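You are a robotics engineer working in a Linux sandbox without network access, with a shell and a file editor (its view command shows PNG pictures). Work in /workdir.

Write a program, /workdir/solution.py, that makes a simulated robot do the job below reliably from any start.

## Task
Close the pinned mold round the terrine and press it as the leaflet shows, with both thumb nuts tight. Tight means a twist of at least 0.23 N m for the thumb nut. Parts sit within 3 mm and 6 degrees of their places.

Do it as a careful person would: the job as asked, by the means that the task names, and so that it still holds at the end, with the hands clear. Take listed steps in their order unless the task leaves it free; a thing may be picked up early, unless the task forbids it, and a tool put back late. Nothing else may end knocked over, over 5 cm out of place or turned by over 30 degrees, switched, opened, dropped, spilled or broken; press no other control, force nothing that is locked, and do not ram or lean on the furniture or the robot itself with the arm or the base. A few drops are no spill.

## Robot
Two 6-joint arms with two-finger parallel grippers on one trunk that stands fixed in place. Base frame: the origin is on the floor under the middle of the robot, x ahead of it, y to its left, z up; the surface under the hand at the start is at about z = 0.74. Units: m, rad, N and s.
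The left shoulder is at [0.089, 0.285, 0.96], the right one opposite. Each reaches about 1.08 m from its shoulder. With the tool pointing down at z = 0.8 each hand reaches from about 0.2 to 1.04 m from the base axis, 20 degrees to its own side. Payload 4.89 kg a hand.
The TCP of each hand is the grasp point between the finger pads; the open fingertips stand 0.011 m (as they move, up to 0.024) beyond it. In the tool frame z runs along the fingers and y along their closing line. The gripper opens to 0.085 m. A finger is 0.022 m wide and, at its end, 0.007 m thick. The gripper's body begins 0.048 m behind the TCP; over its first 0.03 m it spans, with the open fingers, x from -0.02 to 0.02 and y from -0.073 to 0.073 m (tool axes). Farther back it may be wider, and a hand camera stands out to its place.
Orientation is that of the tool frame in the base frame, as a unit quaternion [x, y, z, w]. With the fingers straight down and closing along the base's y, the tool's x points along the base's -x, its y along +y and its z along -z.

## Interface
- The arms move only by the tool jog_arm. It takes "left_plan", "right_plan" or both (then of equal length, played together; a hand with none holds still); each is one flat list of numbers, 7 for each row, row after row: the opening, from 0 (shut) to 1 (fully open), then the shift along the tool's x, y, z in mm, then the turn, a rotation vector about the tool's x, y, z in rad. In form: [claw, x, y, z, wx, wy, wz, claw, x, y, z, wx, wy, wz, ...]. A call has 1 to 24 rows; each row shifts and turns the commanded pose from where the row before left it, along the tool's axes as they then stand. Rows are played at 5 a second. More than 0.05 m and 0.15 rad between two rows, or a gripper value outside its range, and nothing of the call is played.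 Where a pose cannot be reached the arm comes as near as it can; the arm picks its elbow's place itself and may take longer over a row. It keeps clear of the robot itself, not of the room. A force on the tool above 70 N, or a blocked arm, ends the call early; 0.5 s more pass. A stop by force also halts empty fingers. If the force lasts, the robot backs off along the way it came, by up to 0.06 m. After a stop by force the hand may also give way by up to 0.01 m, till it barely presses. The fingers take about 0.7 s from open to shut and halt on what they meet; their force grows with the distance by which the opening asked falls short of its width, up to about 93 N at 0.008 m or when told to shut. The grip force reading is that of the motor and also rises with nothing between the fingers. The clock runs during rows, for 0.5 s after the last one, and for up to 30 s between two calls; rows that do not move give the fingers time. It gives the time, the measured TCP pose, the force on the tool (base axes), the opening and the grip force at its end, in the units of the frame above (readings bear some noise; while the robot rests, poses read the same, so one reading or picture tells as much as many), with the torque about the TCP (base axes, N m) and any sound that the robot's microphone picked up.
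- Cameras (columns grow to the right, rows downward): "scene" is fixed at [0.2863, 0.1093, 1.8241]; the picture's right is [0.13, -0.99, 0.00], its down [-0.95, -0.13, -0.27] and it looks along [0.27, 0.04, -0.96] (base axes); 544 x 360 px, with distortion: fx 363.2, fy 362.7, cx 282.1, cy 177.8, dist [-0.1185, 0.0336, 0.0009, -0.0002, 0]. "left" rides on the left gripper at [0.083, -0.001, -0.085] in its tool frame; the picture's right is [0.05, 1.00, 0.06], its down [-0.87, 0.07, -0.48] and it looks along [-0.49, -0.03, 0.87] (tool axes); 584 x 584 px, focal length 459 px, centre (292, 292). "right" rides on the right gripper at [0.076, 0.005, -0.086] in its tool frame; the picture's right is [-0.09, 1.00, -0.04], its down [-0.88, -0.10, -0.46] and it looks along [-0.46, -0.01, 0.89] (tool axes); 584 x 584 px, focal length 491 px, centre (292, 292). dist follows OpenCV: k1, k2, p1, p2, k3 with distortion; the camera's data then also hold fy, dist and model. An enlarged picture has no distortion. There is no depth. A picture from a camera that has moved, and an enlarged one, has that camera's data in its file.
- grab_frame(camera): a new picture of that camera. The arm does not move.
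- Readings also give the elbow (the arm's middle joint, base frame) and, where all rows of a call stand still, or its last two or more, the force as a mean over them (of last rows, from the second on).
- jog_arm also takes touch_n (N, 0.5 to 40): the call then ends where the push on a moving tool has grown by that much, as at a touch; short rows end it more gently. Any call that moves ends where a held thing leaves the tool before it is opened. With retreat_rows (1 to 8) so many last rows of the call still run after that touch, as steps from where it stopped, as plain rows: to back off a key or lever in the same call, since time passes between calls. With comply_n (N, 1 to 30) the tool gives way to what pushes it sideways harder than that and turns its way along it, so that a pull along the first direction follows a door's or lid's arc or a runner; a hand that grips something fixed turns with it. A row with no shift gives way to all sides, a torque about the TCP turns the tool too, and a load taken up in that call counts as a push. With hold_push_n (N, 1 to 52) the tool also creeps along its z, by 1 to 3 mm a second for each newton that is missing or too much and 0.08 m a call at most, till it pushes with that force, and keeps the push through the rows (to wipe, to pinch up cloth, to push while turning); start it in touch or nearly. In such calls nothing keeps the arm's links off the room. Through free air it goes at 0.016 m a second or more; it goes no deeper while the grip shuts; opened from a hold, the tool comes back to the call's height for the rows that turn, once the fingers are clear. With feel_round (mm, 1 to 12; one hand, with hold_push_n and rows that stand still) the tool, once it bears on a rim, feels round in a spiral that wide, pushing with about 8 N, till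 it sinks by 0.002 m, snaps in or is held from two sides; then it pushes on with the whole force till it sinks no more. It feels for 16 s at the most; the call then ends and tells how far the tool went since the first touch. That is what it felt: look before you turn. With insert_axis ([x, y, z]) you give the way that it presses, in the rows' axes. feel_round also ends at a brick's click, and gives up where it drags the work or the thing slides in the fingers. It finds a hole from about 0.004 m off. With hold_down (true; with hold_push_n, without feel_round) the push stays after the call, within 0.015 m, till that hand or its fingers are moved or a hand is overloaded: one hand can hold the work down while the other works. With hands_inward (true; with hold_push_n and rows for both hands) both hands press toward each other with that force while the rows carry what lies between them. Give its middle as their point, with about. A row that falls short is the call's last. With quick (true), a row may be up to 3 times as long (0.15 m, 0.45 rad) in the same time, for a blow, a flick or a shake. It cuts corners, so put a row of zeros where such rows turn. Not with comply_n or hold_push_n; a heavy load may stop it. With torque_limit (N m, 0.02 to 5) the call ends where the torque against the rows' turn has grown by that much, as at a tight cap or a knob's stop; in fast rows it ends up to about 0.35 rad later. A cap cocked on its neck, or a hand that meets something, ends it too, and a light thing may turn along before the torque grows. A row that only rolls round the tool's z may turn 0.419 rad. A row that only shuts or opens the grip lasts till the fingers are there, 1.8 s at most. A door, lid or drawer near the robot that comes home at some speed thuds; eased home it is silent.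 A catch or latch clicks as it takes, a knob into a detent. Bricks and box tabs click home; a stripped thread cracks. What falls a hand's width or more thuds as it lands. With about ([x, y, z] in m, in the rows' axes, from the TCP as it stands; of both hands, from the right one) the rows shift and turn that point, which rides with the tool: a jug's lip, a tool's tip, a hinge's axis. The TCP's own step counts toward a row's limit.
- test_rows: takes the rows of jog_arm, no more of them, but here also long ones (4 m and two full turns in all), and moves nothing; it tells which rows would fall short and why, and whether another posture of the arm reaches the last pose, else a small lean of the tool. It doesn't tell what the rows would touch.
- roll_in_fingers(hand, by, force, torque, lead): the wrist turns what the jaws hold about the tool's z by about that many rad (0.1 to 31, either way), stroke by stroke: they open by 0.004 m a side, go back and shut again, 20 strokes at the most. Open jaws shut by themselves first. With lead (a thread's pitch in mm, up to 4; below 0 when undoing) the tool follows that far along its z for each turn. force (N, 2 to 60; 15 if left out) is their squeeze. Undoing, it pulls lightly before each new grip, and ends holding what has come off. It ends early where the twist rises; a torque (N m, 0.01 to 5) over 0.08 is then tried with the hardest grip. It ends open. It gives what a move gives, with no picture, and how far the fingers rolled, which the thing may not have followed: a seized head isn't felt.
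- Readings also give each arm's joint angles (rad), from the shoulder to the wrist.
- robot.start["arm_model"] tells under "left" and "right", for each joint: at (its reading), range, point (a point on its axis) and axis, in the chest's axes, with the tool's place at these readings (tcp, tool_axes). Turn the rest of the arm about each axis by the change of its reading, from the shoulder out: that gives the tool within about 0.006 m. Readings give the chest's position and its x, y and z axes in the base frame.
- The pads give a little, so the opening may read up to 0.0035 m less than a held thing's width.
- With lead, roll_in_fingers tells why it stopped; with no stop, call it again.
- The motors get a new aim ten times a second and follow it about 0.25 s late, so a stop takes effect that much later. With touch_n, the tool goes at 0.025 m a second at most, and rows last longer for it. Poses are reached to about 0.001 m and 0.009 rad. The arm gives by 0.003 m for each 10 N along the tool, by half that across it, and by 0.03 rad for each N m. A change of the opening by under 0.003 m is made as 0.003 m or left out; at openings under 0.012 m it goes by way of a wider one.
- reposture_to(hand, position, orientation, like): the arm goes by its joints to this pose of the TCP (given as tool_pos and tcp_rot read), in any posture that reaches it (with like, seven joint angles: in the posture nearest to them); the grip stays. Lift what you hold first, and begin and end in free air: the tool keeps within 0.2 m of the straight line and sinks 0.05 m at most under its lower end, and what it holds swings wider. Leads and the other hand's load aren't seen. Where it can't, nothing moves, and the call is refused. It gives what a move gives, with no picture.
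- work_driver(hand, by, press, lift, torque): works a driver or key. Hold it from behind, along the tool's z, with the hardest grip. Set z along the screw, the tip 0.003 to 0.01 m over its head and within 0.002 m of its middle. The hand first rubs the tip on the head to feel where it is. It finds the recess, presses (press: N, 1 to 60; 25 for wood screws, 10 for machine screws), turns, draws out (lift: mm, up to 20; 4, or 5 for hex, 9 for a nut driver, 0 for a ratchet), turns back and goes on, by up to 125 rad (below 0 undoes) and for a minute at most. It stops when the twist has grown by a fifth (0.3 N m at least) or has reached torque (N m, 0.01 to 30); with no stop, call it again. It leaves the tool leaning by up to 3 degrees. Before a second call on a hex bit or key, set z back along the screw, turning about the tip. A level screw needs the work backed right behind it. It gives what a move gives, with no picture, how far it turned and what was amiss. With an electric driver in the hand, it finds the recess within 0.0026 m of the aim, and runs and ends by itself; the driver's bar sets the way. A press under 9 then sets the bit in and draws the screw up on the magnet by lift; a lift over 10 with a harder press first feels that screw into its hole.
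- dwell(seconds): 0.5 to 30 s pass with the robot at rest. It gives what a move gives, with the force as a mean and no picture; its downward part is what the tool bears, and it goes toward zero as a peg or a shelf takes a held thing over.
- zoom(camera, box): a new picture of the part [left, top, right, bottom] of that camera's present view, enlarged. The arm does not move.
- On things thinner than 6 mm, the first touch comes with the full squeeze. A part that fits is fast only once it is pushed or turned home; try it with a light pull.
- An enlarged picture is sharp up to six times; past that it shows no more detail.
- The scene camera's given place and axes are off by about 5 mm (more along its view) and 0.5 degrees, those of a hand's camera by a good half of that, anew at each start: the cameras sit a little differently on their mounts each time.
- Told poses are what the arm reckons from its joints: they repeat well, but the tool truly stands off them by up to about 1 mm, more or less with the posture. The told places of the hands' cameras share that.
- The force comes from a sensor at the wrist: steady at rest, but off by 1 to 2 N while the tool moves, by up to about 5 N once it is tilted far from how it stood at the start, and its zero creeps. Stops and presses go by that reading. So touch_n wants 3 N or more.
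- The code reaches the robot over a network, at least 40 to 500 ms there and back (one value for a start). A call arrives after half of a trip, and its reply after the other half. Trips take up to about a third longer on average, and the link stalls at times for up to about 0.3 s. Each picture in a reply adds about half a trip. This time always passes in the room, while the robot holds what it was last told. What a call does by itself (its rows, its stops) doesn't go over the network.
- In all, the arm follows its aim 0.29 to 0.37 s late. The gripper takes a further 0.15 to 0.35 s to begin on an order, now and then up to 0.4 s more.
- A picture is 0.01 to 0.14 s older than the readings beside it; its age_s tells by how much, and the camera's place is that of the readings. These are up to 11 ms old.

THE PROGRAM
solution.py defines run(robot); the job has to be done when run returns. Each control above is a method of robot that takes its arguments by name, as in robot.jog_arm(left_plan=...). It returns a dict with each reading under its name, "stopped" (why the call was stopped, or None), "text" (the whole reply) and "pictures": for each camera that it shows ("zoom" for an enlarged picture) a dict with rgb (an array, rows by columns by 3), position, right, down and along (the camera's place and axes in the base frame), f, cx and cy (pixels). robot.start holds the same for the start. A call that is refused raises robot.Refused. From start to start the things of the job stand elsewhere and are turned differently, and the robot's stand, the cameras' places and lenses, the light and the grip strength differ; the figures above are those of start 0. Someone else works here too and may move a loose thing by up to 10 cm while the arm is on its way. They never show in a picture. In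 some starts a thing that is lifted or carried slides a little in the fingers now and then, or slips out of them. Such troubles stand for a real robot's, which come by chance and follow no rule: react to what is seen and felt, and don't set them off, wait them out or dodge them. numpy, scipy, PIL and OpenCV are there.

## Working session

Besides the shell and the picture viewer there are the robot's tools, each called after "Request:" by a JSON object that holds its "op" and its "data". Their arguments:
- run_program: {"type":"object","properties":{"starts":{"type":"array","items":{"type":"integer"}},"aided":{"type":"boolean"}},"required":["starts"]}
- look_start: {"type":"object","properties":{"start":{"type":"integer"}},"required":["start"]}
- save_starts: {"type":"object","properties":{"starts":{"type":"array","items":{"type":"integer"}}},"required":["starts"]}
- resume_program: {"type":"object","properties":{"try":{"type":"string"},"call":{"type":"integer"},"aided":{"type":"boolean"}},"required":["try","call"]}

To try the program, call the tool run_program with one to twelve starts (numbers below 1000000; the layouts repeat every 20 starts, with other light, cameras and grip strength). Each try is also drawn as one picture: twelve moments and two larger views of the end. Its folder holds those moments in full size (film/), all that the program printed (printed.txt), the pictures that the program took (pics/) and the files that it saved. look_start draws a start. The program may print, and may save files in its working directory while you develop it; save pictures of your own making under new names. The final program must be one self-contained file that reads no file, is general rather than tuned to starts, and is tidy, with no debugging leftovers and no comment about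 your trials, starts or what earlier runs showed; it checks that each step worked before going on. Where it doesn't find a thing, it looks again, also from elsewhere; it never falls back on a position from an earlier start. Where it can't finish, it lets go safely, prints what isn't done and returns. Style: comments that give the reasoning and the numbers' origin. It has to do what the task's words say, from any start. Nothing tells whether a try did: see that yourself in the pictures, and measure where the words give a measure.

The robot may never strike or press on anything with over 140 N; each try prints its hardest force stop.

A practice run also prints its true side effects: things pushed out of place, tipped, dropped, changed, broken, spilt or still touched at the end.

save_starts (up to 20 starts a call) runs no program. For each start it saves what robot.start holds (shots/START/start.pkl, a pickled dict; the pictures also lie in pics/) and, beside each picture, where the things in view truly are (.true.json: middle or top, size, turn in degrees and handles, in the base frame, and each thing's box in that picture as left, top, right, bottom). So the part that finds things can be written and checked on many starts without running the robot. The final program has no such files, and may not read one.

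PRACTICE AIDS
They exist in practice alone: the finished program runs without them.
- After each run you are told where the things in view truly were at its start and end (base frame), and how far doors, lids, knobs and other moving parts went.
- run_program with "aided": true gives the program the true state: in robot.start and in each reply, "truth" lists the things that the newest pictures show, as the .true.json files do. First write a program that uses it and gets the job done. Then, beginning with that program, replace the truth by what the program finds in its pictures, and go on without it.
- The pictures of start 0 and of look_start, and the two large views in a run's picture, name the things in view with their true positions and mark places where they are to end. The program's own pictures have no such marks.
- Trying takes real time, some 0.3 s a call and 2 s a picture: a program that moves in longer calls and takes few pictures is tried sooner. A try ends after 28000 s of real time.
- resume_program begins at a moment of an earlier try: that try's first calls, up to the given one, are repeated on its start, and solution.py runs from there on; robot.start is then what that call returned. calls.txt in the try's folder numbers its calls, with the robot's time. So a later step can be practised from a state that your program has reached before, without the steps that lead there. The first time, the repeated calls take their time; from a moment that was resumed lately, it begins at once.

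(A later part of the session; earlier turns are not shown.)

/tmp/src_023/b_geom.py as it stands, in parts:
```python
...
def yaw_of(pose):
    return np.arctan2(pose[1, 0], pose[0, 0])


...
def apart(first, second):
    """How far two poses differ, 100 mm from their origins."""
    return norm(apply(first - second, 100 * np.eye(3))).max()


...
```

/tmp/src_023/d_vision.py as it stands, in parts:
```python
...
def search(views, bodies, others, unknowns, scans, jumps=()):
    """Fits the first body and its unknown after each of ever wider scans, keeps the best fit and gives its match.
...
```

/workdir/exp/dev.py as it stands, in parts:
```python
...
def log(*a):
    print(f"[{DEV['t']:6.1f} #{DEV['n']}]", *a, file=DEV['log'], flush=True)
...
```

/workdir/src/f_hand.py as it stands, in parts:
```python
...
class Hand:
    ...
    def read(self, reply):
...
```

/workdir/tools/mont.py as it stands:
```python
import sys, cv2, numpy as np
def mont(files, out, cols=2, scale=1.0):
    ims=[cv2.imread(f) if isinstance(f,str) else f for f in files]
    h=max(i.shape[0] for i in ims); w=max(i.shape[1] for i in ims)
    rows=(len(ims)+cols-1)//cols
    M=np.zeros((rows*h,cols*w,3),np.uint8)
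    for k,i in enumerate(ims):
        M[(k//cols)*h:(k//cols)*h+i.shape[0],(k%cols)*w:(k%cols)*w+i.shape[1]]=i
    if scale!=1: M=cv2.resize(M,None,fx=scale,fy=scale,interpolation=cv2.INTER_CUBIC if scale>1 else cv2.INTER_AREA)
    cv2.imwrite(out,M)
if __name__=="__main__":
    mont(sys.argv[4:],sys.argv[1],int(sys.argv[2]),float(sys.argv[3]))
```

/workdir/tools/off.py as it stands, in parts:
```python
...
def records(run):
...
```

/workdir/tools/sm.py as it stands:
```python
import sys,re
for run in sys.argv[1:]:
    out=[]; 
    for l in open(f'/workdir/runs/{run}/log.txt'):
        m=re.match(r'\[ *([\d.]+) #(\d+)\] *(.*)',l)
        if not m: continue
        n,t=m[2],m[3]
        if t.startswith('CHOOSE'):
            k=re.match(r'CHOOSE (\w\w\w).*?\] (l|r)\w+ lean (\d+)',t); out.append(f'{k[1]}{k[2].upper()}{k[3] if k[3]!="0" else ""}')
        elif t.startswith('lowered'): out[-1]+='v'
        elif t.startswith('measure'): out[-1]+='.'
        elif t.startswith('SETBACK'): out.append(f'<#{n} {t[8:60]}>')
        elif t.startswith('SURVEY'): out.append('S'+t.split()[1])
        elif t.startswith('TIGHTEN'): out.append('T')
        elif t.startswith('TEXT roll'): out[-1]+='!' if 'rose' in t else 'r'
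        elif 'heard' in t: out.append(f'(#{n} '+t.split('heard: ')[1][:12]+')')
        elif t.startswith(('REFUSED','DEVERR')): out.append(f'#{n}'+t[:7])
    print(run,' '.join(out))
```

Request:
{"op": "run_program", "data": {"starts": [66,67,68,70,71,74,75,89]}}

```text
start 66: the program ran to its end; ended at 1043 s after 441 calls; force stops 0; side effects: none; picture: runs/025_start66/film.png
truly, at the start (base frame, m): terrine press base middle [0.559, -0.058, 0.817], turned -87.0 degrees; pork terrine middle [0.799, -0.429, 0.769], turned -174.0 degrees; long mold wall middle [0.519, 0.242, 0.776], turned -86.0 degrees; long mold wall middle [0.615, 0.226, 0.776], turned -98.0 degrees; short mold wall middle [0.692, 0.32, 0.776], turned 151.0 degrees; short mold wall middle [0.34, -0.007, 0.776], turned 136.0 degrees; mold pin middle [0.75, -0.03, 0.795], turned -91.0 degrees; mold pin middle [0.75, -0.072, 0.795], turned -91.0 degrees; mold pin middle [0.749, -0.113, 0.795], turned -91.0 degrees; mold pin middle [0.749, -0.155, 0.795], turned -91.0 degrees; pressing plate middle [0.653, -0.405, 0.764], turned 83.0 degrees; press bar middle [0.692, 0.01, 0.75], turned -101.0 degrees; press spacer middle [0.827, -0.315, 0.75], turned -82.0 degrees; press spacer middle [0.75, 0.018, 0.75], turned 82.0 degrees; thumb nut middle [0.727, -0.246, 0.753], turned -13.0 degrees; thumb nut middle [0.803, 0.242, 0.753], turned -21.0 degrees
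truly, at the end (base frame, m): terrine press base middle [0.558, -0.059, 0.817], turned -88.0 degrees; long mold wall middle [0.522, -0.06, 0.786], turned -88.0 degrees; long mold wall middle [0.593, -0.058, 0.786], turned -88.0 degrees; short mold wall middle [0.561, -0.156, 0.786], turned -88.0 degrees; short mold wall middle [0.555, 0.039, 0.786], turned 92.0 degrees; mold pin middle [0.59, 0.043, 0.793], turned -89.0 degrees; mold pin middle [0.526, -0.16, 0.793], turned -120.0 degrees; mold pin middle [0.596, -0.158, 0.793], turned -89.0 degrees; mold pin middle [0.519, 0.04, 0.793], turned -28.0 degrees; pressing plate middle [0.557, -0.058, 0.83], turned 92.0 degrees; press bar middle [0.558, -0.059, 0.856], turned -88.0 degrees; press spacer middle [0.563, -0.19, 0.868], turned -50.0 degrees; press spacer middle [0.554, 0.073, 0.868], turned 54.0 degrees; thumb nut middle [0.562, -0.19, 0.883], turned -103.0 degrees; thumb nut middle [0.553, 0.073, 0.883], turned -173.0 degrees; small yellow board middle [0.513, -0.356, 0.748], turned -115.0 degrees
The mold is closed and pressed, and both thumb nuts are tight.
time 1042.9 calls 441

start 67: the program ran to its end; ended at 1929 s after 1084 calls; force stops 0; side effects: none; picture: runs/025_start67/film.png
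truly, at the start (base frame, m): terrine press base middle [0.478, 0.06, 0.807], turned 169.0 degrees; pork terrine middle [0.574, -0.195, 0.765], turned -139.0 degrees; long mold wall middle [0.577, 0.282, 0.765], turned -97.0 degrees; long mold wall middle [0.629, 0.35, 0.765], turned -76.0 degrees; short mold wall middle [0.401, 0.244, 0.765], turned -7.0 degrees; short mold wall middle [0.755, 0.29, 0.765], turned -53.0 degrees; mold pin middle [0.793, 0.088, 0.784], turned -91.0 degrees; mold pin middle [0.791, 0.045, 0.784], turned -91.0 degrees; mold pin middle [0.79, 0.003, 0.784], turned -91.0 degrees; mold pin middle [0.789, -0.039, 0.784], turned -91.0 degrees; pressing plate middle [0.757, -0.281, 0.752], turned -97.0 degrees; press bar middle [0.696, -0.004, 0.739], turned -74.0 degrees; press spacer middle [0.702, 0.234, 0.739], turned 15.0 degrees; press spacer middle [0.796, -0.166, 0.739], turned 175.0 degrees; thumb nut middle [0.826, 0.344, 0.741], turned -143.0 degrees; thumb nut middle [0.904, -0.32, 0.741], turned -118.0 degrees
truly, at the end (base frame, m): terrine press base middle [0.478, 0.06, 0.807], turned 169.0 degrees; long mold wall middle [0.472, 0.025, 0.776], turned 169.0 degrees; long mold wall middle [0.486, 0.095, 0.776], turned 169.0 degrees; short mold wall middle [0.576, 0.041, 0.776], turned -10.0 degrees; short mold wall middle [0.381, 0.079, 0.776], turned 169.0 degrees; mold pin middle [0.372, 0.044, 0.782], turned -122.0 degrees; mold pin middle [0.585, 0.076, 0.782], turned -41.0 degrees; mold pin middle [0.385, 0.115, 0.782], turned -132.0 degrees; mold pin middle [0.572, 0.006, 0.782], turned -130.0 degrees; pressing plate middle [0.478, 0.06, 0.82], turned -11.0 degrees; press bar middle [0.479, 0.059, 0.847], turned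 169.0 degrees; press spacer middle [0.609, 0.23, 0.743], turned 72.0 degrees; press spacer middle [0.347, 0.086, 0.859], turned -136.0 degrees; thumb nut middle [0.826, 0.344, 0.741], turned -143.0 degrees; thumb nut middle [0.904, -0.32, 0.741], turned -118.0 degrees; small yellow board middle [0.59, -0.244, 0.736], turned -77.0 degrees
Setback: the spacer slipped out of the fingers
Setback: the spacer is not where it was
Setback: the spacer is not where it was
Setback: the spacer is not where it was
Setback: the spacer is not where it was
Setback: the spacer is not where it was
Setback: the spacer is not where it was
Not done: fit spacer, fit nut, fit nut, tighten nut, tighten nut
time 1928.4 calls 1084

start 68: the program ran to its end; ended at 1271 s after 530 calls; force stops 0; side effects: none; picture: runs/025_start68/film.png
truly, at the start (base frame, m): terrine press base middle [0.482, -0.021, 0.819], turned -28.0 degrees; pork terrine middle [0.394, -0.312, 0.775], turned -20.0 degrees; long mold wall middle [0.572, 0.304, 0.777], turned -102.0 degrees; long mold wall middle [0.639, 0.298, 0.777], turned -109.0 degrees; short mold wall middle [0.433, 0.179, 0.777], turned 180.0 degrees; short mold wall middle [0.745, 0.382, 0.777], turned -70.0 degrees; mold pin middle [0.772, -0.036, 0.796], turned -106.0 degrees; mold pin middle [0.761, -0.078, 0.796], turned -106.0 degrees; mold pin middle [0.748, -0.117, 0.796], turned -106.0 degrees; mold pin middle [0.737, -0.158, 0.796], turned -106.0 degrees; pressing plate middle [0.67, -0.305, 0.764], turned -95.0 degrees; press bar middle [0.681, 0.026, 0.751], turned -93.0 degrees; press spacer middle [0.724, 0.281, 0.751], turned -136.0 degrees; press spacer middle [0.79, 0.091, 0.751], turned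 40.0 degrees; thumb nut middle [0.863, 0.293, 0.753], turned 83.0 degrees; thumb nut middle [0.77, -0.269, 0.753], turned -125.0 degrees
truly, at the end (base frame, m): terrine press base middle [0.482, -0.022, 0.819], turned -28.0 degrees; long mold wall middle [0.499, 0.01, 0.788], turned 153.0 degrees; long mold wall middle [0.466, -0.054, 0.788], turned 153.0 degrees; short mold wall middle [0.395, 0.025, 0.788], turned 152.0 degrees; short mold wall middle [0.57, -0.068, 0.788], turned -27.0 degrees; mold pin middle [0.589, -0.036, 0.794], turned -148.0 degrees; mold pin middle [0.376, -0.006, 0.794], turned -60.0 degrees; mold pin middle [0.409, 0.057, 0.794], turned -29.0 degrees; mold pin middle [0.556, -0.101, 0.794], turned -88.0 degrees; pressing plate middle [0.481, -0.022, 0.832], turned -27.0 degrees; press bar middle [0.482, -0.022, 0.858], turned -28.0 degrees; press spacer middle [0.363, 0.04, 0.871], turned -162.0 degrees; press spacer middle [0.6, -0.084, 0.871], turned 13.0 degrees; thumb nut middle [0.6, -0.083, 0.886], turned 39.0 degrees; thumb nut middle [0.364, 0.04, 0.886], turned -103.0 degrees; small yellow board middle [0.472, -0.353, 0.749], turned 66.0 degrees
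Setback: the terrine is not where it was
The mold is closed and pressed, and both thumb nuts are tight.
time 1271.3 calls 530

start 70: the program ran to its end; ended at 1055 s after 421 calls; force stops 0; side effects: none; picture: runs/025_start70/film.png
truly, at the start (base frame, m): terrine press base middle [0.51, -0.001, 0.797], turned -3.0 degrees; pork terrine middle [0.688, -0.352, 0.753], turned -112.0 degrees; long mold wall middle [0.647, 0.297, 0.76], turned -89.0 degrees; long mold wall middle [0.77, 0.281, 0.76], turned -128.0 degrees; short mold wall middle [0.754, 0.148, 0.76], turned -82.0 degrees; short mold wall middle [0.63, 0.142, 0.76], turned -3.0 degrees; mold pin middle [0.846, -0.042, 0.777], turned -98.0 degrees; mold pin middle [0.841, -0.079, 0.777], turned -98.0 degrees; mold pin middle [0.835, -0.117, 0.777], turned -98.0 degrees; mold pin middle [0.83, -0.154, 0.777], turned -98.0 degrees; pressing plate middle [0.433, -0.306, 0.754], turned -3.0 degrees; press bar middle [0.726, -0.067, 0.736], turned -68.0 degrees; press spacer middle [0.877, -0.303, 0.736], turned -164.0 degrees; press spacer middle [0.647, -0.255, 0.736], turned -104.0 degrees; thumb nut middle [0.854, 0.244, 0.739], turned 115.0 degrees; thumb nut middle [0.444, 0.213, 0.739], turned -125.0 degrees
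truly, at the end (base frame, m): terrine press base middle [0.51, -0.001, 0.797], turned -3.0 degrees; long mold wall middle [0.511, 0.032, 0.769], turned 177.0 degrees; long mold wall middle [0.508, -0.033, 0.769], turned 177.0 degrees; short mold wall middle [0.421, 0.005, 0.769], turned 177.0 degrees; short mold wall middle [0.599, -0.005, 0.769], turned -3.0 degrees; mold pin middle [0.421, 0.037, 0.775], turned -2.0 degrees; mold pin middle [0.599, -0.037, 0.775], turned -63.0 degrees; mold pin middle [0.602, 0.026, 0.775], turned -65.0 degrees; mold pin middle [0.417, -0.028, 0.775], turned -64.0 degrees; pressing plate middle [0.511, -0.001, 0.809], turned -3.0 degrees; press bar middle [0.51, 0.0, 0.832], turned -3.0 degrees; press spacer middle [0.629, -0.007, 0.844], turned -106.0 degrees; press spacer middle [0.391, 0.006, 0.844], turned -78.0 degrees; thumb nut middle [0.629, -0.007, 0.857], turned 134.0 degrees; thumb nut middle [0.39, 0.005, 0.857], turned -94.0 degrees; small yellow board middle [0.482, -0.244, 0.734], turned -58.0 degrees
The mold is closed and pressed, and both thumb nuts are tight.
time 1055.1 calls 421

start 71: the program ran to its end; ended at 1546 s after 589 calls; force stops 0; side effects: none; picture: runs/025_start71/film.png
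truly, at the start (base frame, m): terrine press base middle [0.571, 0.022, 0.806], turned -99.0 degrees; pork terrine middle [0.435, -0.086, 0.762], turned -79.0 degrees; long mold wall middle [0.537, 0.271, 0.769], turned -74.0 degrees; long mold wall middle [0.619, 0.283, 0.769], turned -95.0 degrees; short mold wall middle [0.663, 0.335, 0.769], turned 0.0 degrees; short mold wall middle [0.678, 0.219, 0.769], turned -113.0 degrees; mold pin middle [0.758, 0.082, 0.786], turned -106.0 degrees; mold pin middle [0.748, 0.045, 0.786], turned -106.0 degrees; mold pin middle [0.738, 0.009, 0.786], turned -106.0 degrees; mold pin middle [0.727, -0.027, 0.786], turned -106.0 degrees; pressing plate middle [0.642, -0.389, 0.757], turned -97.0 degrees; press bar middle [0.669, 0.026, 0.745], turned -91.0 degrees; press spacer middle [0.83, -0.295, 0.745], turned 128.0 degrees; press spacer middle [0.78, -0.194, 0.745], turned -105.0 degrees; thumb nut middle [0.77, 0.187, 0.747], turned -85.0 degrees; thumb nut middle [0.811, 0.254, 0.747], turned -124.0 degrees
truly, at the end (base frame, m): terrine press base middle [0.561, 0.026, 0.806], turned -104.0 degrees; long mold wall middle [0.53, 0.033, 0.778], turned -104.0 degrees; long mold wall middle [0.592, 0.019, 0.778], turned -104.0 degrees; short mold wall middle [0.54, -0.061, 0.778], turned -104.0 degrees; short mold wall middle [0.583, 0.113, 0.778], turned 76.0 degrees; mold pin middle [0.614, 0.107, 0.784], turned -73.0 degrees; mold pin middle [0.509, -0.055, 0.784], turned -106.0 degrees; mold pin middle [0.552, 0.122, 0.784], turned -163.0 degrees; mold pin middle [0.571, -0.07, 0.784], turned -164.0 degrees; pressing plate middle [0.562, 0.025, 0.818], turned -104.0 degrees; press bar middle [0.561, 0.027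, 0.841], turned -104.0 degrees; press spacer middle [0.533, -0.09, 0.853], turned 174.0 degrees; press spacer middle [0.59, 0.142, 0.853], turned -88.0 degrees; thumb nut middle [0.532, -0.09, 0.866], turned 158.0 degrees; thumb nut middle [0.59, 0.142, 0.866], turned 160.0 degrees; small yellow board middle [0.543, -0.292, 0.743], turned -100.0 degrees
Setback: the short wall slipped out of the fingers
Setback: the short wall slipped out of the fingers
The mold is closed and pressed, and both thumb nuts are tight.
time 1545.7 calls 589

start 74: the program ran to its end; ended at 1290 s after 491 calls; force stops 0; side effects: none; picture: runs/025_start74/film.png
truly, at the start (base frame, m): terrine press base middle [0.506, -0.041, 0.807], turned -172.0 degrees; pork terrine middle [0.785, -0.375, 0.759], turned 88.0 degrees; long mold wall middle [0.585, 0.267, 0.766], turned -74.0 degrees; long mold wall middle [0.702, 0.219, 0.766], turned -73.0 degrees; short mold wall middle [0.474, 0.116, 0.766], turned -24.0 degrees; short mold wall middle [0.841, 0.186, 0.766], turned 119.0 degrees; mold pin middle [0.82, 0.037, 0.784], turned -96.0 degrees; mold pin middle [0.816, -0.002, 0.784], turned -96.0 degrees; mold pin middle [0.811, -0.043, 0.784], turned -96.0 degrees; mold pin middle [0.807, -0.085, 0.784], turned -96.0 degrees; pressing plate middle [0.544, -0.411, 0.759], turned 173.0 degrees; press bar middle [0.698, -0.147, 0.74], turned -87.0 degrees; press spacer middle [0.837, 0.107, 0.74], turned -158.0 degrees; press spacer middle [0.646, -0.257, 0.74], turned 4.0 degrees; thumb nut middle [0.746, -0.233, 0.743], turned 104.0 degrees; thumb nut middle [0.582, -0.213, 0.743], turned -155.0 degrees
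truly, at the end (base frame, m): terrine press base middle [0.505, -0.041, 0.807], turned -172.0 degrees; long mold wall middle [0.51, -0.076, 0.776], turned -172.0 degrees; long mold wall middle [0.501, -0.007, 0.776], turned -173.0 degrees; short mold wall middle [0.41, -0.054, 0.776], turned -173.0 degrees; short mold wall middle [0.601, -0.028, 0.776], turned 8.0 degrees; mold pin middle [0.403, -0.02, 0.782], turned -114.0 degrees; mold pin middle [0.412, -0.089, 0.782], turned -52.0 degrees; mold pin middle [0.608, -0.062, 0.782], turned -52.0 degrees; mold pin middle [0.598, 0.006, 0.782], turned -23.0 degrees; pressing plate middle [0.505, -0.041, 0.819], turned -173.0 degrees; press bar middle [0.505, -0.041, 0.844], turned 8.0 degrees; press spacer middle [0.377, -0.059, 0.857], turned -180.0 degrees; press spacer middle [0.633, -0.023, 0.857], turned 11.0 degrees; thumb nut middle [0.377, -0.059, 0.871], turned 74.0 degrees; thumb nut middle [0.633, -0.024, 0.871], turned 149.0 degrees; small yellow board middle [0.638, -0.432, 0.738], turned -123.0 degrees
Setback: the bar is not where it was
The mold is closed and pressed, and both thumb nuts are tight.
time 1290.0 calls 491

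start 75: the program ran to its end; ended at 1393 s after 511 calls; force stops 0; side effects: none; picture: runs/025_start75/film.png
truly, at the start (base frame, m): terrine press base middle [0.454, 0.043, 0.8], turned 45.0 degrees; pork terrine middle [0.695, -0.336, 0.756], turned 120.0 degrees; long mold wall middle [0.565, 0.303, 0.762], turned -86.0 degrees; long mold wall middle [0.656, 0.294, 0.762], turned -102.0 degrees; short mold wall middle [0.606, 0.223, 0.762], turned 179.0 degrees; short mold wall middle [0.778, 0.306, 0.762], turned -34.0 degrees; mold pin middle [0.775, -0.063, 0.779], turned -66.0 degrees; mold pin middle [0.79, -0.097, 0.779], turned -66.0 degrees; pressing plate middle [0.414, -0.203, 0.759], turned -171.0 degrees; press bar middle [0.657, 0.113, 0.739], turned -106.0 degrees; press spacer middle [0.467, 0.264, 0.739], turned -106.0 degrees; press spacer middle [0.752, 0.186, 0.739], turned 52.0 degrees; thumb nut middle [0.804, -0.306, 0.741], turned 59.0 degrees; thumb nut middle [0.708, -0.232, 0.741], turned 178.0 degrees; small yellow board middle [0.435, -0.244, 0.737], turned -94.0 degrees; pin holder middle [0.767, -0.047, 0.749], turned -66.0 degrees
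truly, at the end (base frame, m): terrine press base middle [0.454, 0.043, 0.8], turned 45.0 degrees; long mold wall middle [0.477, 0.021, 0.772], turned -135.0 degrees; long mold wall middle [0.431, 0.065, 0.772], turned -135.0 degrees; short mold wall middle [0.516, 0.105, 0.772], turned 45.0 degrees; short mold wall middle [0.392, -0.02, 0.772], turned -134.0 degrees; mold pin middle [0.495, 0.129, 0.777], turned -136.0 degrees; mold pin middle [0.368, 0.001, 0.777], turned -45.0 degrees; pressing plate middle [0.454, 0.043, 0.811], turned -135.0 degrees; press bar middle [0.454, 0.043, 0.834], turned -135.0 degrees; press spacer middle [0.537, 0.127, 0.845], turned -120.0 degrees; press spacer middle [0.371, -0.041, 0.845], turned 7.0 degrees; thumb nut middle [0.37, -0.041, 0.859], turned 151.0 degrees; thumb nut middle [0.537, 0.127, 0.859], turned -77.0 degrees; small yellow board middle [0.435, -0.244, 0.737], turned -94.0 degrees
Setback: the nut is not where it was
The mold is closed and pressed, and both thumb nuts are tight.
time 1393.2 calls 511

start 89: the program ran to its end; ended at 1193 s after 505 calls; force stops 0; side effects: none; picture: runs/025_start89/film.png
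truly, at the start (base frame, m): terrine press base middle [0.439, -0.003, 0.801], turned -160.0 degrees; pork terrine middle [0.432, -0.289, 0.754], turned 91.0 degrees; long mold wall middle [0.535, 0.287, 0.761], turned -100.0 degrees; long mold wall middle [0.598, 0.289, 0.761], turned -85.0 degrees; short mold wall middle [0.737, 0.288, 0.761], turned 61.0 degrees; short mold wall middle [0.36, 0.314, 0.761], turned -68.0 degrees; mold pin middle [0.734, 0.063, 0.779], turned -101.0 degrees; mold pin middle [0.728, 0.023, 0.779], turned -101.0 degrees; mold pin middle [0.721, -0.016, 0.779], turned -101.0 degrees; mold pin middle [0.713, -0.056, 0.779], turned -101.0 degrees; pressing plate middle [0.704, -0.283, 0.749], turned -72.0 degrees; press bar middle [0.643, 0.012, 0.736], turned -87.0 degrees; press spacer middle [0.83, -0.294, 0.736], turned 80.0 degrees; press spacer middle [0.56, -0.199, 0.736], turned -48.0 degrees; thumb nut middle [0.823, 0.22, 0.739], turned -134.0 degrees; thumb nut middle [0.367, 0.169, 0.739], turned -41.0 degrees
truly, at the end (base frame, m): terrine press base middle [0.437, -0.002, 0.801], turned -159.0 degrees; long mold wall middle [0.425, 0.03, 0.771], turned -159.0 degrees; long mold wall middle [0.449, -0.033, 0.771], turned -159.0 degrees; short mold wall middle [0.525, 0.032, 0.771], turned 21.0 degrees; short mold wall middle [0.349, -0.035, 0.771], turned -159.0 degrees; mold pin middle [0.539, 0.001, 0.777], turned -69.0 degrees; mold pin middle [0.515, 0.064, 0.777], turned -39.0 degrees; mold pin middle [0.359, -0.068, 0.777], turned -40.0 degrees; mold pin middle [0.335, -0.004, 0.777], turned -10.0 degrees; pressing plate middle [0.436, -0.001, 0.813], turned 21.0 degrees; press bar middle [0.437, -0.001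, 0.838], turned -159.0 degrees; press spacer middle [0.318, -0.047, 0.85], turned 130.0 degrees; press spacer middle [0.556, 0.043, 0.85], turned -32.0 degrees; thumb nut middle [0.318, -0.046, 0.865], turned -152.0 degrees; thumb nut middle [0.556, 0.043, 0.865], turned -28.0 degrees; small yellow board middle [0.548, -0.368, 0.734], turned -113.0 degrees
Setback: the spacer is not where it was
The mold is closed and pressed, and both thumb nuts are tight.
time 1192.6 calls 505
```

```bash
cd /workdir && python3 tools/sm.py 025_start{66,67,68,70,71,74,75,89} | cut -c1-700; grep -E "SURVEY|CHOOSE spacer|confirm spacer|SETBACK" runs/025_start67/log.txt | tail -24 | cut -c1-220; cat tools/rv.py tools/near.py
```

```text
025_start66 S16 terR..v lonL..v lonL...v shoR10..v shoL20..v pinR..v pinR..v pinR..v pinR...v plaR...v barR..v spaL..v spaR..v nutL..v nutR..v Tr! Tr!
025_start67 S16 terR...v lonL..v lonL...v shoL10..v shoL10..v pinL..v pinL..v pinL..v pinR..v plaR..v barL..v spaL (#312 thud) <#312 the spacer slipped out of the fingers> S5 spaR..v S4 spaL60 <#452 the spacer is not where it was> S4 S4 spaL59 <#577 the spacer is not where it was> S4 S4 spaL59 <#702 the spacer is not where it was> S4 S4 spaL63 <#827 the spacer is not where it was> S4 S4 spaR91 <#955 the spacer is not where it was> S4 S4 spaL58 <#1080 the spacer is not where it was>
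025_start68 S16 terR <#67 the terrine is not where it was> S16 terR20..v lonL...v lonL..v shoL10..v shoL10..v pinR..v pinR...v pinR..v pinR..v plaR...v barL..v.v spaL..v spaL..v nutR..v nutL..v Trr! Trr!
025_start70 S16 terR..v lonL..v lonL..v shoL10..v shoL10..v pinR..v pinR..v pinR..v pinR..v plaR20..v barR..v spaR..v spaR..v nutL..v nutL..v Tr! Tr!
025_start71 S16 terR..v lonL..v lonL..v shoL10..v shoL20 (#156 thud) <#156 the short wall slipped out of the fingers> S12 shoL90 <#230 the short wall slipped out of the fingers> S12 shoL90 shoR10..v pinL..v pinR..v pinL..v pinL..v plaR..v barL..v spaR..v spaR..v nutL..v nutL..v Tr! Tr!
025_start74 S16 terR...v lonL..v lonL..v shoL10..v shoL10..v pinR..v pinR..v pinR..v pinL..v plaR..v barR <#280 the bar is not where it was> S6 barR..v spaR..v spaL..v nutR..v nutR..v Tr! Tr!
025_start75 S16 terR..v lonL...v lonL..v shoL10..v shoL10..v pinL..v pinR..v pinL..v pinR..v plaR..v barL..v spaL..v spaL..v nutR..v nutR <#371 the nut is not where it was> S2 nutR..v Trr! Trr!
025_start89 S16 terR..v lonL...v lonL...v shoL10...v shoL10..v pinL..v pinR..v pinL..v pinR...v plaR..v barL..v spaR <#311 the spacer is not where it was> S5 spaR..v spaR..v nutL..v nutL10..v Tr! Tr!
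[1068.2 #573] CHOOSE spacer [616. 228. 743.] left lean 59 at [-17.   0.  23.] goal [  48. -210.    0.]
[1071.8 #577] SETBACK the spacer is not where it was
[1071.8 #577]   confirm spacer [-0.   0.2 -0.1] [-5. -1.  0.] z 11.8 sp9:0.97
[1143.7 #638] SURVEY 4 loose 3015 clutter cpu 35 rack[791.  25.   1.] nut[827. 344.   0.] nut[ 905. -320.    0.] space[513.  93.  80.]
[1237.1 #697] SURVEY 4 loose 3254 clutter cpu 37 rack[791.  25.   1.] nut[ 904. -320.    1.] nut[827. 344.   0.] space[616. 228.  11.]
[1272.0 #698] CHOOSE spacer [616. 228. 743.] left lean 59 at [-17.   0.  23.] goal [  69. -184.    0.]
[1275.6 #702] SETBACK the spacer is not where it was
[1275.6 #702]   confirm spacer [-0.1  0.3 -0.5] [4. 2. 0.] z 11.7 sp10:0.97
[1349.1 #763] SURVEY 4 loose 3264 clutter cpu 39 rack[791.  25.   1.] nut[827. 344.   1.] nut[ 904. -320.    0.] space[616. 228.  11.]
[1449.7 #822] SURVEY 4 loose 3132 clutter cpu 35 rack[791.  25.   2.] nut[827. 344.   0.] nut[ 904. -319.    0.] space[487.  97.  75.]
[1484.6 #823] CHOOSE spacer [487.  97. 807.] left lean 63 at [-18.   0.  22.] goal [  88. -178.    6.]
[1491.3 #827] SETBACK the spacer is not where it was
[1491.3 #827]   confirm spacer [-1.9  2.4  3.6] [-36.  35.  -2.] z 76.7 sp74:0.14 sp97:0.20
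[1566.0 #888] SURVEY 4 loose 3164 clutter cpu 36 rack[791.  25.   1.] nut[ 904. -320.    0.] nut[827. 344.   1.] space[616. 228.  11.]
[1662.6 #947] SURVEY 4 loose 3221 clutter cpu 37 rack[791.  25.   1.] nut[827. 344.   2.] nut[ 904. -320.    0.] space[ 879. -101.   24.]
[1696.0 #948] CHOOSE spacer [ 879. -101.  756.] right lean 91 at [-16.   0.  13.] goal [-324.  234.    6.]
[1701.7 #952]   confirm spacer [-4.5 -1.8  3.1] [-22. 157.  -6.] z 27.8 sp61:0.71 sp65:0.66
[1708.7 #955] SETBACK the spacer is not where it was
[1708.7 #955]   confirm spacer [-1.8 -0.6 -0. ] [-6. 12. -2.] z 29.5 sp63:0.68 sp68:0.70 sp111:0.20
[1785.4 #1016] SURVEY 4 loose 3301 clutter cpu 35 rack[791.  25.   2.] nut[827. 344.   1.] nut[ 904. -320.    0.] space[507. 107.  84.]
[1882.2 #1075] SURVEY 4 loose 3288 clutter cpu 38 rack[791.  25.   1.] nut[828. 344.   0.] nut[ 904. -319.    0.] space[616. 228.  11.]
[1917.0 #1076] CHOOSE spacer [616. 228. 743.] left lean 58 at [-17.   0.  24.] goal [  69. -184.    0.]
[1920.7 #1080] SETBACK the spacer is not where it was
[1920.7 #1080]   confirm spacer [-0.   0.6  0.3] [2. 3. 0.] z 11.5 sp11:0.97
exec(open('/workdir/tools/off.py').read())
rows=[]
for n in sys.argv[2:]:
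    r=[x for x in records(sys.argv[1]) if x['n']==int(n)][0]; B,views=mkbench(r); k,P=r['bodies'][0]; b=Body(k,B.shapes[k],P); ims=[]
    for v in views:
        L=outlines([v],[b,B.base],B.placed+[views[0].hand.body(views[0].tool,views[0].opening)]); im=draw(v,L,4); c=v.project(P[:3,3])*4; h=int(4*28*v.focal/norm(v.now()[:3,3]-P[:3,3]))
        ims.append(cv2.resize(cv2.getRectSubPix(im,(2*h,2*h),tuple(c)),(450,450),interpolation=cv2.INTER_AREA))
    rows.append(np.hstack(ims))
cv2.imwrite('/workdir/v/a.png',np.hstack(rows))
"""Two survey views of the neighbourhood of the base (or a point): run[:i][@x,y] ..."""
exec(open('/workdir/tools/off.py').read())
ims=[]
for arg in sys.argv[1:]:
    a,_,pt=arg.partition('@'); run,_,i=a.partition(':'); r=[x for x in records(run) if x['tag']=='survey'][int(i or -1)]; B,views=mkbench(r)
    c=apply(B.base.pose,[0,0,40])
    if pt: c[:2]=[float(x) for x in pt.split(',')]
    vs=sorted(views[::2],key=lambda v:norm(v.project(c)-[292,250]))[:2]
    for v in vs:
        p=v.project(c); im=cv2.getRectSubPix(np.ascontiguousarray(v.rgb[...,::-1]),(280,280),tuple(map(float,p))); im=cv2.resize(im,(330,330),interpolation=cv2.INTER_CUBIC); cv2.putText(im,a[4:],(5,18),0,.6,(255,255,0),2); ims.append(im)
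while len(ims)%4: ims.append(0*ims[0])
cv2.imwrite('/workdir/v/a.png',np.vstack([np.hstack(ims[i:i+4]) for i in range(0,len(ims),4)]))
```

```bash
cd /workdir && cat tools/lg.sh; tools/lg.sh 025_start71 147 158 | cut -c1-200; echo ...; tools/lg.sh 025_start71 218 233 | cut -c1-330; echo ...;  grep -n -E "CHOOSE short|CAL" runs/025_start71/log.txt | cut -c1-150; python3 - <<'E'
exec(open('/workdir/tools/off.py').read())
last=None
for r in records('025_start71'):
    b=r['base']
    if last is None or apart(b,last)>1.5: print(r['n'],r['tag'],b[:3,3].round(1),round(np.degrees(yaw_of(b)),1)); last=b
E
python3 tools/near.py 025_start71:1 025_start71:2
```

```text
#!/bin/bash
# lg.sh run from to [grep-v pattern]
awk -v a=$2 -v b=$3 '{n=$0; sub(/^[^#]*#/,"",n); sub(/\].*/,"",n); if (n+0>=a && n+0<=b) print}' /workdir/runs/$1/log.txt | sed -e 's/; the commanded pose.*//' -e 's/stopped in //' -e 's/the force on the tool changed by as much as was asked/touch/' -e 's/  */ /g' -e 's/\[ /[/g' -e 's/\. / /g' -e 's/\.\]/]/g' -e 's/^\[[0-9.]* /[/' | grep -Ev "${4:-XXXX}"
[#147] INSPECT short wall dbase [0 -0.1 -0.1] [0 -0 -0] dpart [1.1 0.1 -0.1] [-1 -9 1] OFF [0.7 0.3 -0.1] [4 -7 1] sh208:0.67 ba426:0.80 sh120:0.57 ba502:0.66 [0.73, 0.73, 0.73, 0.73, 0.8]
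[#147] CHOOSE short wall [664 336 739] left lean 20 at [-1 31 70] goal [-91 0 9]
[#148] go l [662 367 929] err [-1 0.4 -0.2] [-5 -5 3] F [0.1 -1 0.2] w 85.1 
[#149] confirm short wall [-0.2 -0.7 -0.3] [0 0 2] z -0.3 sh255:0.78
[#150] feel l [664 366 837] err [0.8 0.2 0.2] [-1 3 0] F [0.6 -1.2 0 ] w 25.3 
[#151] confirm short wall [0 0.1 0.1] [1 1 1] z -0.2 sh252:0.77 sh324:0.61
[#152] feel l [663 366 810] err [0.4 -0.2 0.3] [4 2 -1] F [0.5 -0.5 0 ] w 24.8 
[#153] open_to 0 -> 15.2 F [0.7 -0.8 -0.1]
[#154] go l [663 366 869] err [-0.1 0 -0.4] [-0 0 -0] F [0 -1.1 -1.2] w 15.2 
[#155] go l [663 367 964] err [0 0.9 0.1] [-0 2 0] F [0.1 -0.8 -1.3] w 15.2 
[#156] STOP jog_arm row 4 (left hand): the held thing left the tool
[#156] TEXT jog_arm heard: thud
[#156] SETBACK the short wall slipped out of the fingers
[#156] go l [642 248 963] err [54.2 319.6 -0.4] [100 16 1259] F [0.7 -0.4 0.1] w 0.0 
[#157] open_to 22.1 -> 22.1 F [1 -0.6 0.2]
[#158] go l [642 246 988] err [0 -1 0.3] [0 0 0] F [0.7 -0.7 -0.3] w 22.1 
...
[#218] go l [421 400 1079] err [0.8 0 -0.6] [-4 6 -2] F [0.5 -0.1 0.7] w 85.1 
[#218] SURVEY 12 loose 2712 clutter cpu 116 bar[668 27 -1] rack[742 29 -1] plate[642 -388 0] pin[727 -26 5] pin[747 47 6] pin[737 10 5] pin[756 83 6] nut[811 254 0] nut[770 187 0] space[779 -193 0] space[830 -293 1] short[611 374 11]
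[#220] go r [721 -237 1081] err [-0.8 -0 -1.1] [-2 -2 3] F [1.6 -1.8 -0.2] w 85.1 
[#220] CHOOSE short wall [611 374 750] left lean 90 at [19 -31 41] goal [-30 47 300]
[#221] go l [526 471 930] err [-0 0.7 0.7] [4 3 1] F [0.1 0.3 0.4] w 85.1 
[#223] go l [604 426 930] err [-0.9 0.9 0.6] [-3 -5 1] F [0 0.5 0.4] w 85.1 
[#224] confirm short wall [0 0.5 -0.1] [0 10 -2] z 10.3 sh159:0.59 sh301:0.61
[#226] feel l [604 425 795] err [-0.7 0.4 -0.9] [-4 5 0] F [-0.4 0.2 0.9] w 25.3 
[#227] confirm short wall [-0.2 -0 0.1] [-3 -1 -2] z 10.1 sh158:0.59 sh301:0.62 sh543:0.57
[#228] feel l [605 425 768] err [-0 -0 -0.2] [8 -4 3] F [0.2 0.5 0.5] w 25.3 
[#229] open_to 0 -> 15.2 F [0.3 0.4 0.5]
[#230] STOP jog_arm row 6 (left hand): the held thing left the tool
[#230] SETBACK the short wall slipped out of the fingers
[#230] go l [605 425 821] err [0.2 0.2 -6.8] [1 -2 -0] F [-0.2 0.1 0.7] w 0.0 
[#231] open_to 22.1 -> 22.1 F [-0.3 0.4 0.9]
[#232] go l [605 425 923] err [-0.1 -0.4 -0.1] [-0 -0 0] F [-0.2 0.8 0.2] w 22.1 
[#233] go l [438 500 1107] err [-0.1 0.4 0.2] [-1 -3 -2] F [2.1 1.1 0.7] w 85.1 
...
35:[ 118.1 #65] CAL size 0.9436 base [570.9  22.3 739.2] [   1.    0. 1420.] [array([ 1.21, -0.88,  8.09]), array([-1.96, -0.9 , -3.56])] ba836:0.54 b
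92:[ 277.3 #126] CHOOSE short wall [677. 218. 738.] left lean 10 at [  2. -31.  69.] goal [91.  0.  9.]
111:[ 332.2 #147] CHOOSE short wall [664. 336. 739.] left lean 20 at [-1. 31. 70.] goal [-91.   0.   9.]
159:[ 488.3 #220] CHOOSE short wall [611. 374. 750.] left lean 90 at [ 19. -31.  41.] goal [-30.  47. 300.]
205:[ 641.5 #294] CHOOSE short wall [607. 376. 750.] left lean 90 at [19. 31. 42.] goal [-30.  47. 300.]
217:[ 672.9 #308] CHOOSE short wall [ 520.   -1. 1038.] right lean 10 at [  2. -31.  69.] goal [-91.   0.   9.]
65 cal [570.9  22.3 739.2] 81.3
561 inut [570.9  24.4 739.1] 81.7
569 inut [562.1  26.1 739.2] 76.8
586 inut [560.5  26.3 739.2] 76.2
```

View /workdir/v/a.png

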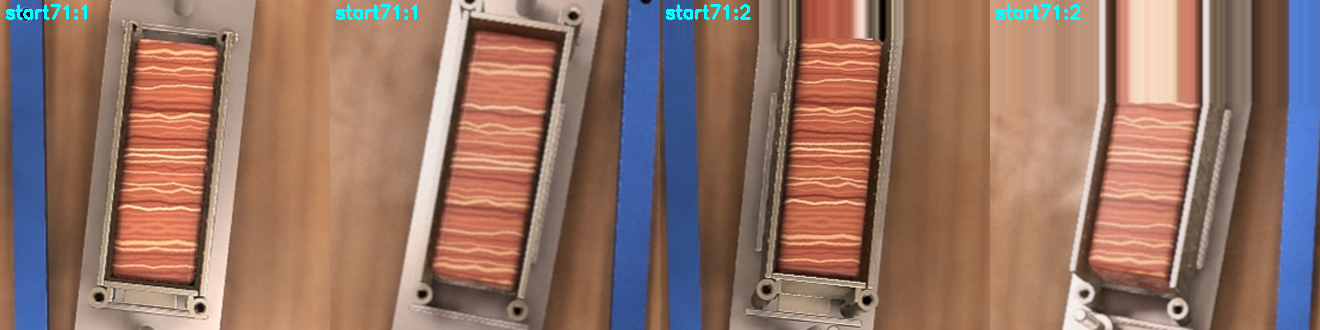

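```bash
cd /workdir && tools/lg.sh 025_start71 548 590 | cut -c1-300
```

```text
[#548] feel l [554 -96 890] err [0 0 -8] [-1 2 6] F [-0.3 1.7 0 ] w 30.1 TOUCH
[#549] go l [553 -96 890] err [-0.3 0 -1.5] [0 0 -4] F [-1.6 4.4 0.3] w 30.1 
[#549] THREAD True [0.76 5.07]
[#550] open_to 37.2 -> 37.6 F [-0.3 0.3 0.1]
[#551] go l [553 -97 923] err [0.2 -0.3 -0.1] [0 -0 -0] F [-0.1 0.5 0.4] w 37.6 
[#553] INSPECT nut dbase [-0.3 0 0 ] [0 0 1] dpart [0.4 -0.2 -0.1] [0 2 -3] OFF [0.2 -0.2 5 ] [-1 5 2349] nu151:0.78 ba183:0.76 nu82:0.60 ba394:0.66 [0.69, 0.69, 0.69, 0.69, 0.76]
[#553] TIGHTEN
[#554] go l [588 141 938] err [-0.1 -0.1 -1 ] [-10 -2 -4] F [-0.1 0.2 0.6] w 42.4 
[#556] INSPECT nut dbase [-0.2 -0.8 0.1] [-0 0 0] dpart [-0.2 0 -0 ] [0 0 268] OFF [-0.2 0 5 ] [0 -0 268] nu139:0.82 ba240:0.84 nu78:0.83 ba396:0.64 [0.72, 0.72, 0.72, 0.72, 0.84]
[#557] feel l [589 141 890] err [-0.2 -0.1 0.1] [2 0 4] F [0.3 0.5 0.7] w 42.4 
[#558] TEXT roll_in_fingers fingers rolled: 18.675 | strokes: 7
[#559] open_to 42.2 -> 41.6 F [-0.3 0.4 0.7]
[#561] INSPECT nut dbase [1.9 0.7 -0 ] [0 0 1] dpart [-0 -0.2 -1.3] [0 0 440] OFF [-0 -0.2 1.5] [-0 -0 440] nu162:0.73 ba306:0.73 nu19:0.62 ba391:0.66 [0.7, 0.7, 0.7, 0.7, 0.73]
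[#565] feel l [588 143 887] err [0.2 -0.3 1.4] [0 -6 2] F [0.2 0.4 0.9] w 41.6 
[#566] STOP roll_in_fingers the twist at the wrist rose to the torque asked for
[#566] TEXT roll_in_fingers fingers rolled: 9.599 | strokes: 7 | stopped: the twist at the wrist rose to the torque asked for
[#567] open_to 42.2 -> 43.5 F [0.2 -0.3 0.8]
[#569] INSPECT nut dbase [0.3 9 0.1] [-0 0 -84] dpart [-0.1 0.1 -0.3] [0 0 -105] OFF [-0.1 0.1 -0.3] [-0 0 -105] nu167:0.77 ba265:0.79 nu47:0.63 ba327:0.65 [0.33, 0.71, 0.71, 0.71, 0.79]
[#570] go l [588 143 946] err [-0.2 0.1 -0.1] [-0 -0 2] F [0 0.5 0.4] w 43.5 
[#570] TIGHTEN
[#571] go l [423 302 1092] err [0 -0.9 0.5] [-4 -10 4] F [2.8 0.2 -0.1] w 85.1 
[#572] go r [534 -91 940] err [-0.4 -0 0.5] [0 0 -4] F [-0.7 -1.4 0.1] w 42.4 
[#574] INSPECT nut dbase [0.4 0.1 -0.6] [-0 -0 -1] dpart [-0.2 -0.2 0.2] [0 0 257] OFF [-0.2 -0.2 5.2] [-0 -0 257] nu132:0.75 ba254:0.68 nu78:0.86 ba382:0.70 [0.69, 0.69, 0.69, 0.69, 0.68]
[#575] feel r [535 -90 888] err [-0 -0.4 -0.7] [2 2 -2] F [-0.5 -0.5 0.4] w 42.4 
[#576] TEXT roll_in_fingers fingers rolled: 17.977 | strokes: 7
[#577] open_to 42.2 -> 41.6 F [0.4 -0.6 0.5]
[#579] INSPECT nut dbase [0 0.9 0.8] [0 -0 -2] dpart [0.4 -0.1 -1.3] [0 0 89] OFF [0.4 -0.1 1.5] [0 0 89] nu143:0.72 ba148:0.72 nu36:0.80 ba385:0.70 [0.71, 0.71, 0.7, 0.7, 0.73]
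[#582] feel r [534 -90 885] err [0.4 0.2 -0.9] [-2 -2 -4] F [-0.8 -0.9 0.3] w 41.6 
[#583] STOP roll_in_fingers the twist at the wrist rose to the torque asked for
[#583] TEXT roll_in_fingers fingers rolled: 10.699 | strokes: 6 | stopped: the twist at the wrist rose to the torque asked for
[#584] open_to 42.2 -> 43.5 F [-0.5 -0.7 0.5]
[#586] INSPECT nut dbase [-0.6 0.6 -0.1] [0 0 -9] dpart [0.1 0.4 -1.8] [0 0 -143] OFF [0.1 0.4 -0.3] [-0 -0 -143] nu149:0.75 ba263:0.73 nu46:0.81 ba382:0.70 [0.71, 0.67, 0.71, 0.71, 0.73]
[#587] go r [531 -90 946] err [-0.1 -0 0.3] [-1 -0 1] F [-0.5 -0.8 0.5] w 43.5 
[#588] go l [420 401 1080] err [0.3 0.6 0.9] [0 8 -2] F [0.5 0.4 0.7] w 85.1 
[#589] go r [420 -400 1078] err [-0.4 0.4 -0.8] [4 4 -4] F [-0.2 -0.6 0.3] w 43.5 
```

```bash
cd /workdir && python3 - <<'E'
import glob,re
for f in sorted(glob.glob('runs/0*/log.txt')):
    out=[];pend=None;size=None
    for l in open(f):
        if 'CAL size' in l: size=l.split('size')[1].split()[0]
        if 'TEXT roll' in l: pend=re.search(r'rolled: ([\d.]+) \| strokes: (\d+)',l); rose='rose' in l
        if pend and 'INSPECT nut' in l:
            m=re.search(r'dbase \[(.*?)\] \[(.*?)\]',l); out.append(f"{float(pend[1]):.1f}/{pend[2]}{'!' if rose else ''}:{float(m[2].split()[2]):.0f}"); pend=None
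    if out: print(f[5:-8],size,*out)
E
```

```text
  File "<stdin>", line 8, in <module>
TypeError: 'NoneType' object is not subscriptable
```

```bash
cd /workdir && cat > tools/spin.py <<'E'
import glob,re,sys
for f in sorted(glob.glob('/workdir/runs/0*/log.txt')):
    if f[14:17]<sys.argv[1]: continue
    out=[];pend=None;size=None
    for l in open(f):
        if 'CAL size' in l: size=l.split('size')[1].split()[0]
        if 'TEXT roll' in l: pend=re.search(r'rolled: ([\d.]+) \| strokes: (\d+)',l); rose='rose' in l
        if pend and 'INSPECT nut' in l:
            m=re.search(r'dbase \[(.*?)\] \[(.*?)\]',l)
            if m: out.append(f"{float(pend[1]):.0f}/{pend[2]}"+(f"!{float(m[2].split()[2]):.0f}" if rose else ''))
            pend=None
    if out: print(f[14:-8].replace('start',''),size[:4],*out)
E
python3 tools/spin.py 014
```

```text
014_20 1.05 18/7 9/6!2 19/7 9/5!-13 0/2!-20
014_25 0.95 19/7 19/7 4/4!0 18/7 18/7 6/5!-1
014_27 1.05 19/7 17/8!1 19/7 16/8!4
015_42 0.95 19/7 13/7!2 18/7 14/7!-5
015_46 1.03 19/7 11/6!0 18/7 11/6!-0
015_48 1.05 19/7 19/7 2/3!1 18/7 18/7 4/4!0
015_57 0.99 18/7 14/7!2 18/7 13/7!0
016_40 1.04 18/7 9/6!0 19/7 9/5!-10
016_41 1.06 18/7 18/7 7/5!0 18/7 18/7 4/4!1
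016_45 0.96 19/7 19/7 4/4!4 18/7 18/7 6/5!-3
016_69 1.00 19/7 16/8!0 18/7 16/8!6
018_16 0.97 19/7 13/7!-0 19/7 13/7!1
018_3 0.99 18/7 18/7 7/5!4 18/7 18/7 6/5!8
018_4 0.95 19/7 11/6!2 18/7 12/7!3
019_50 0.94 19/7 14/7!0 18/7 15/8!-1
019_51 0.94 19/7 10/6!1 18/7 10/6!-1
019_54 1.02 18/7 17/8!-1 18/7 17/8!4
019_55 0.93 19/7 19/7 1/3!4 18/7 18/7 3/4!0
019_58 1.08 19/7 17/8!3 18/7 17/8!-7
019_59 1.07 19/7 16/6 4/4!2 18/7 18/7 2/3!-1
019_92 1.05 19/7 14/7!6 18/7 14/7!-9
023_56 0.97 19/7 13/7!1 19/7 13/7!2
023_60 1.05 18/7 9/6!-1 19/7 9/5!-2
023_61 1.07 18/7 18/7 4/4!7 18/7 18/7 4/4!-6
023_62 0.96 19/7 13/7!8 18/7 14/7!-17
023_63 1.00 18/7 18/7 6/5!-3 18/7 18/7 5/4!-12
023_64 0.95 19/7 11/6!-2 18/7 13/7!-1
023_65 0.95 19/7 19/7 4/4!1 18/7 18/7 6/5!-1
023_73 1.00 19/7 15/7!13 18/7 15/8!-6
025_66 1.03 19/7 11/6!-8 18/7 11/6!-2
025_68 1.05 19/7 19/7 2/3!-1 18/7 18/7 4/4!1
025_70 0.94 19/7 14/7!-0 18/7 15/8!-1
025_71 0.94 19/7 10/7!-84 18/7 11/6!-9
025_74 1.02 18/7 17/8!0 18/7 17/8!4
025_75 0.93 19/7 19/7 1/2!2 18/7 18/7 3/4!0
025_89 1.00 19/7 15/7!15 18/7 16/8!7
```

```bash
cd /workdir && sed -n '563,568p' runs/025_start71/calls.txt | cut -c1-150; cat > solution.py <<'E'
import numpy as np
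def run(robot):
    r=robot.roll_in_fingers(hand='left',by=31,force=20,lead=2.0)
    print([l for l in r['text'].split('\n') if not l.startswith(('left_','right_','chest'))], r['t'], r['left_moment'], r['left_opening'], r['left_tool_pos'], r['left_joint angles'][-1])
    r=robot.jog_arm(left_plan=[0,0,0,0,0,0,0]*2); print('shut',r['left_moment'],r['left_wrist_force'],r['left_opening'],r['left_joint angles'][-1])
    for i in range(16):
        r=robot.jog_arm(left_plan=[0,0,0,0,0,0,0.02]*2); print(i,r['left_joint angles'][-1],r['left_moment'][2],r['left_wrist_force'],r['left_opening'],r['stopped'])
    robot.jog_arm(left_plan=[0.5,0,0,0,0,0,0]*2)
E
```

```text
563 1309.3 s jog_arm
564 1315.3 s jog_arm
565 1317.1 s jog_arm
566 1377.8 s roll_in_fingers
567 1379.2 s jog_arm
568 1379.7 s zoom
```

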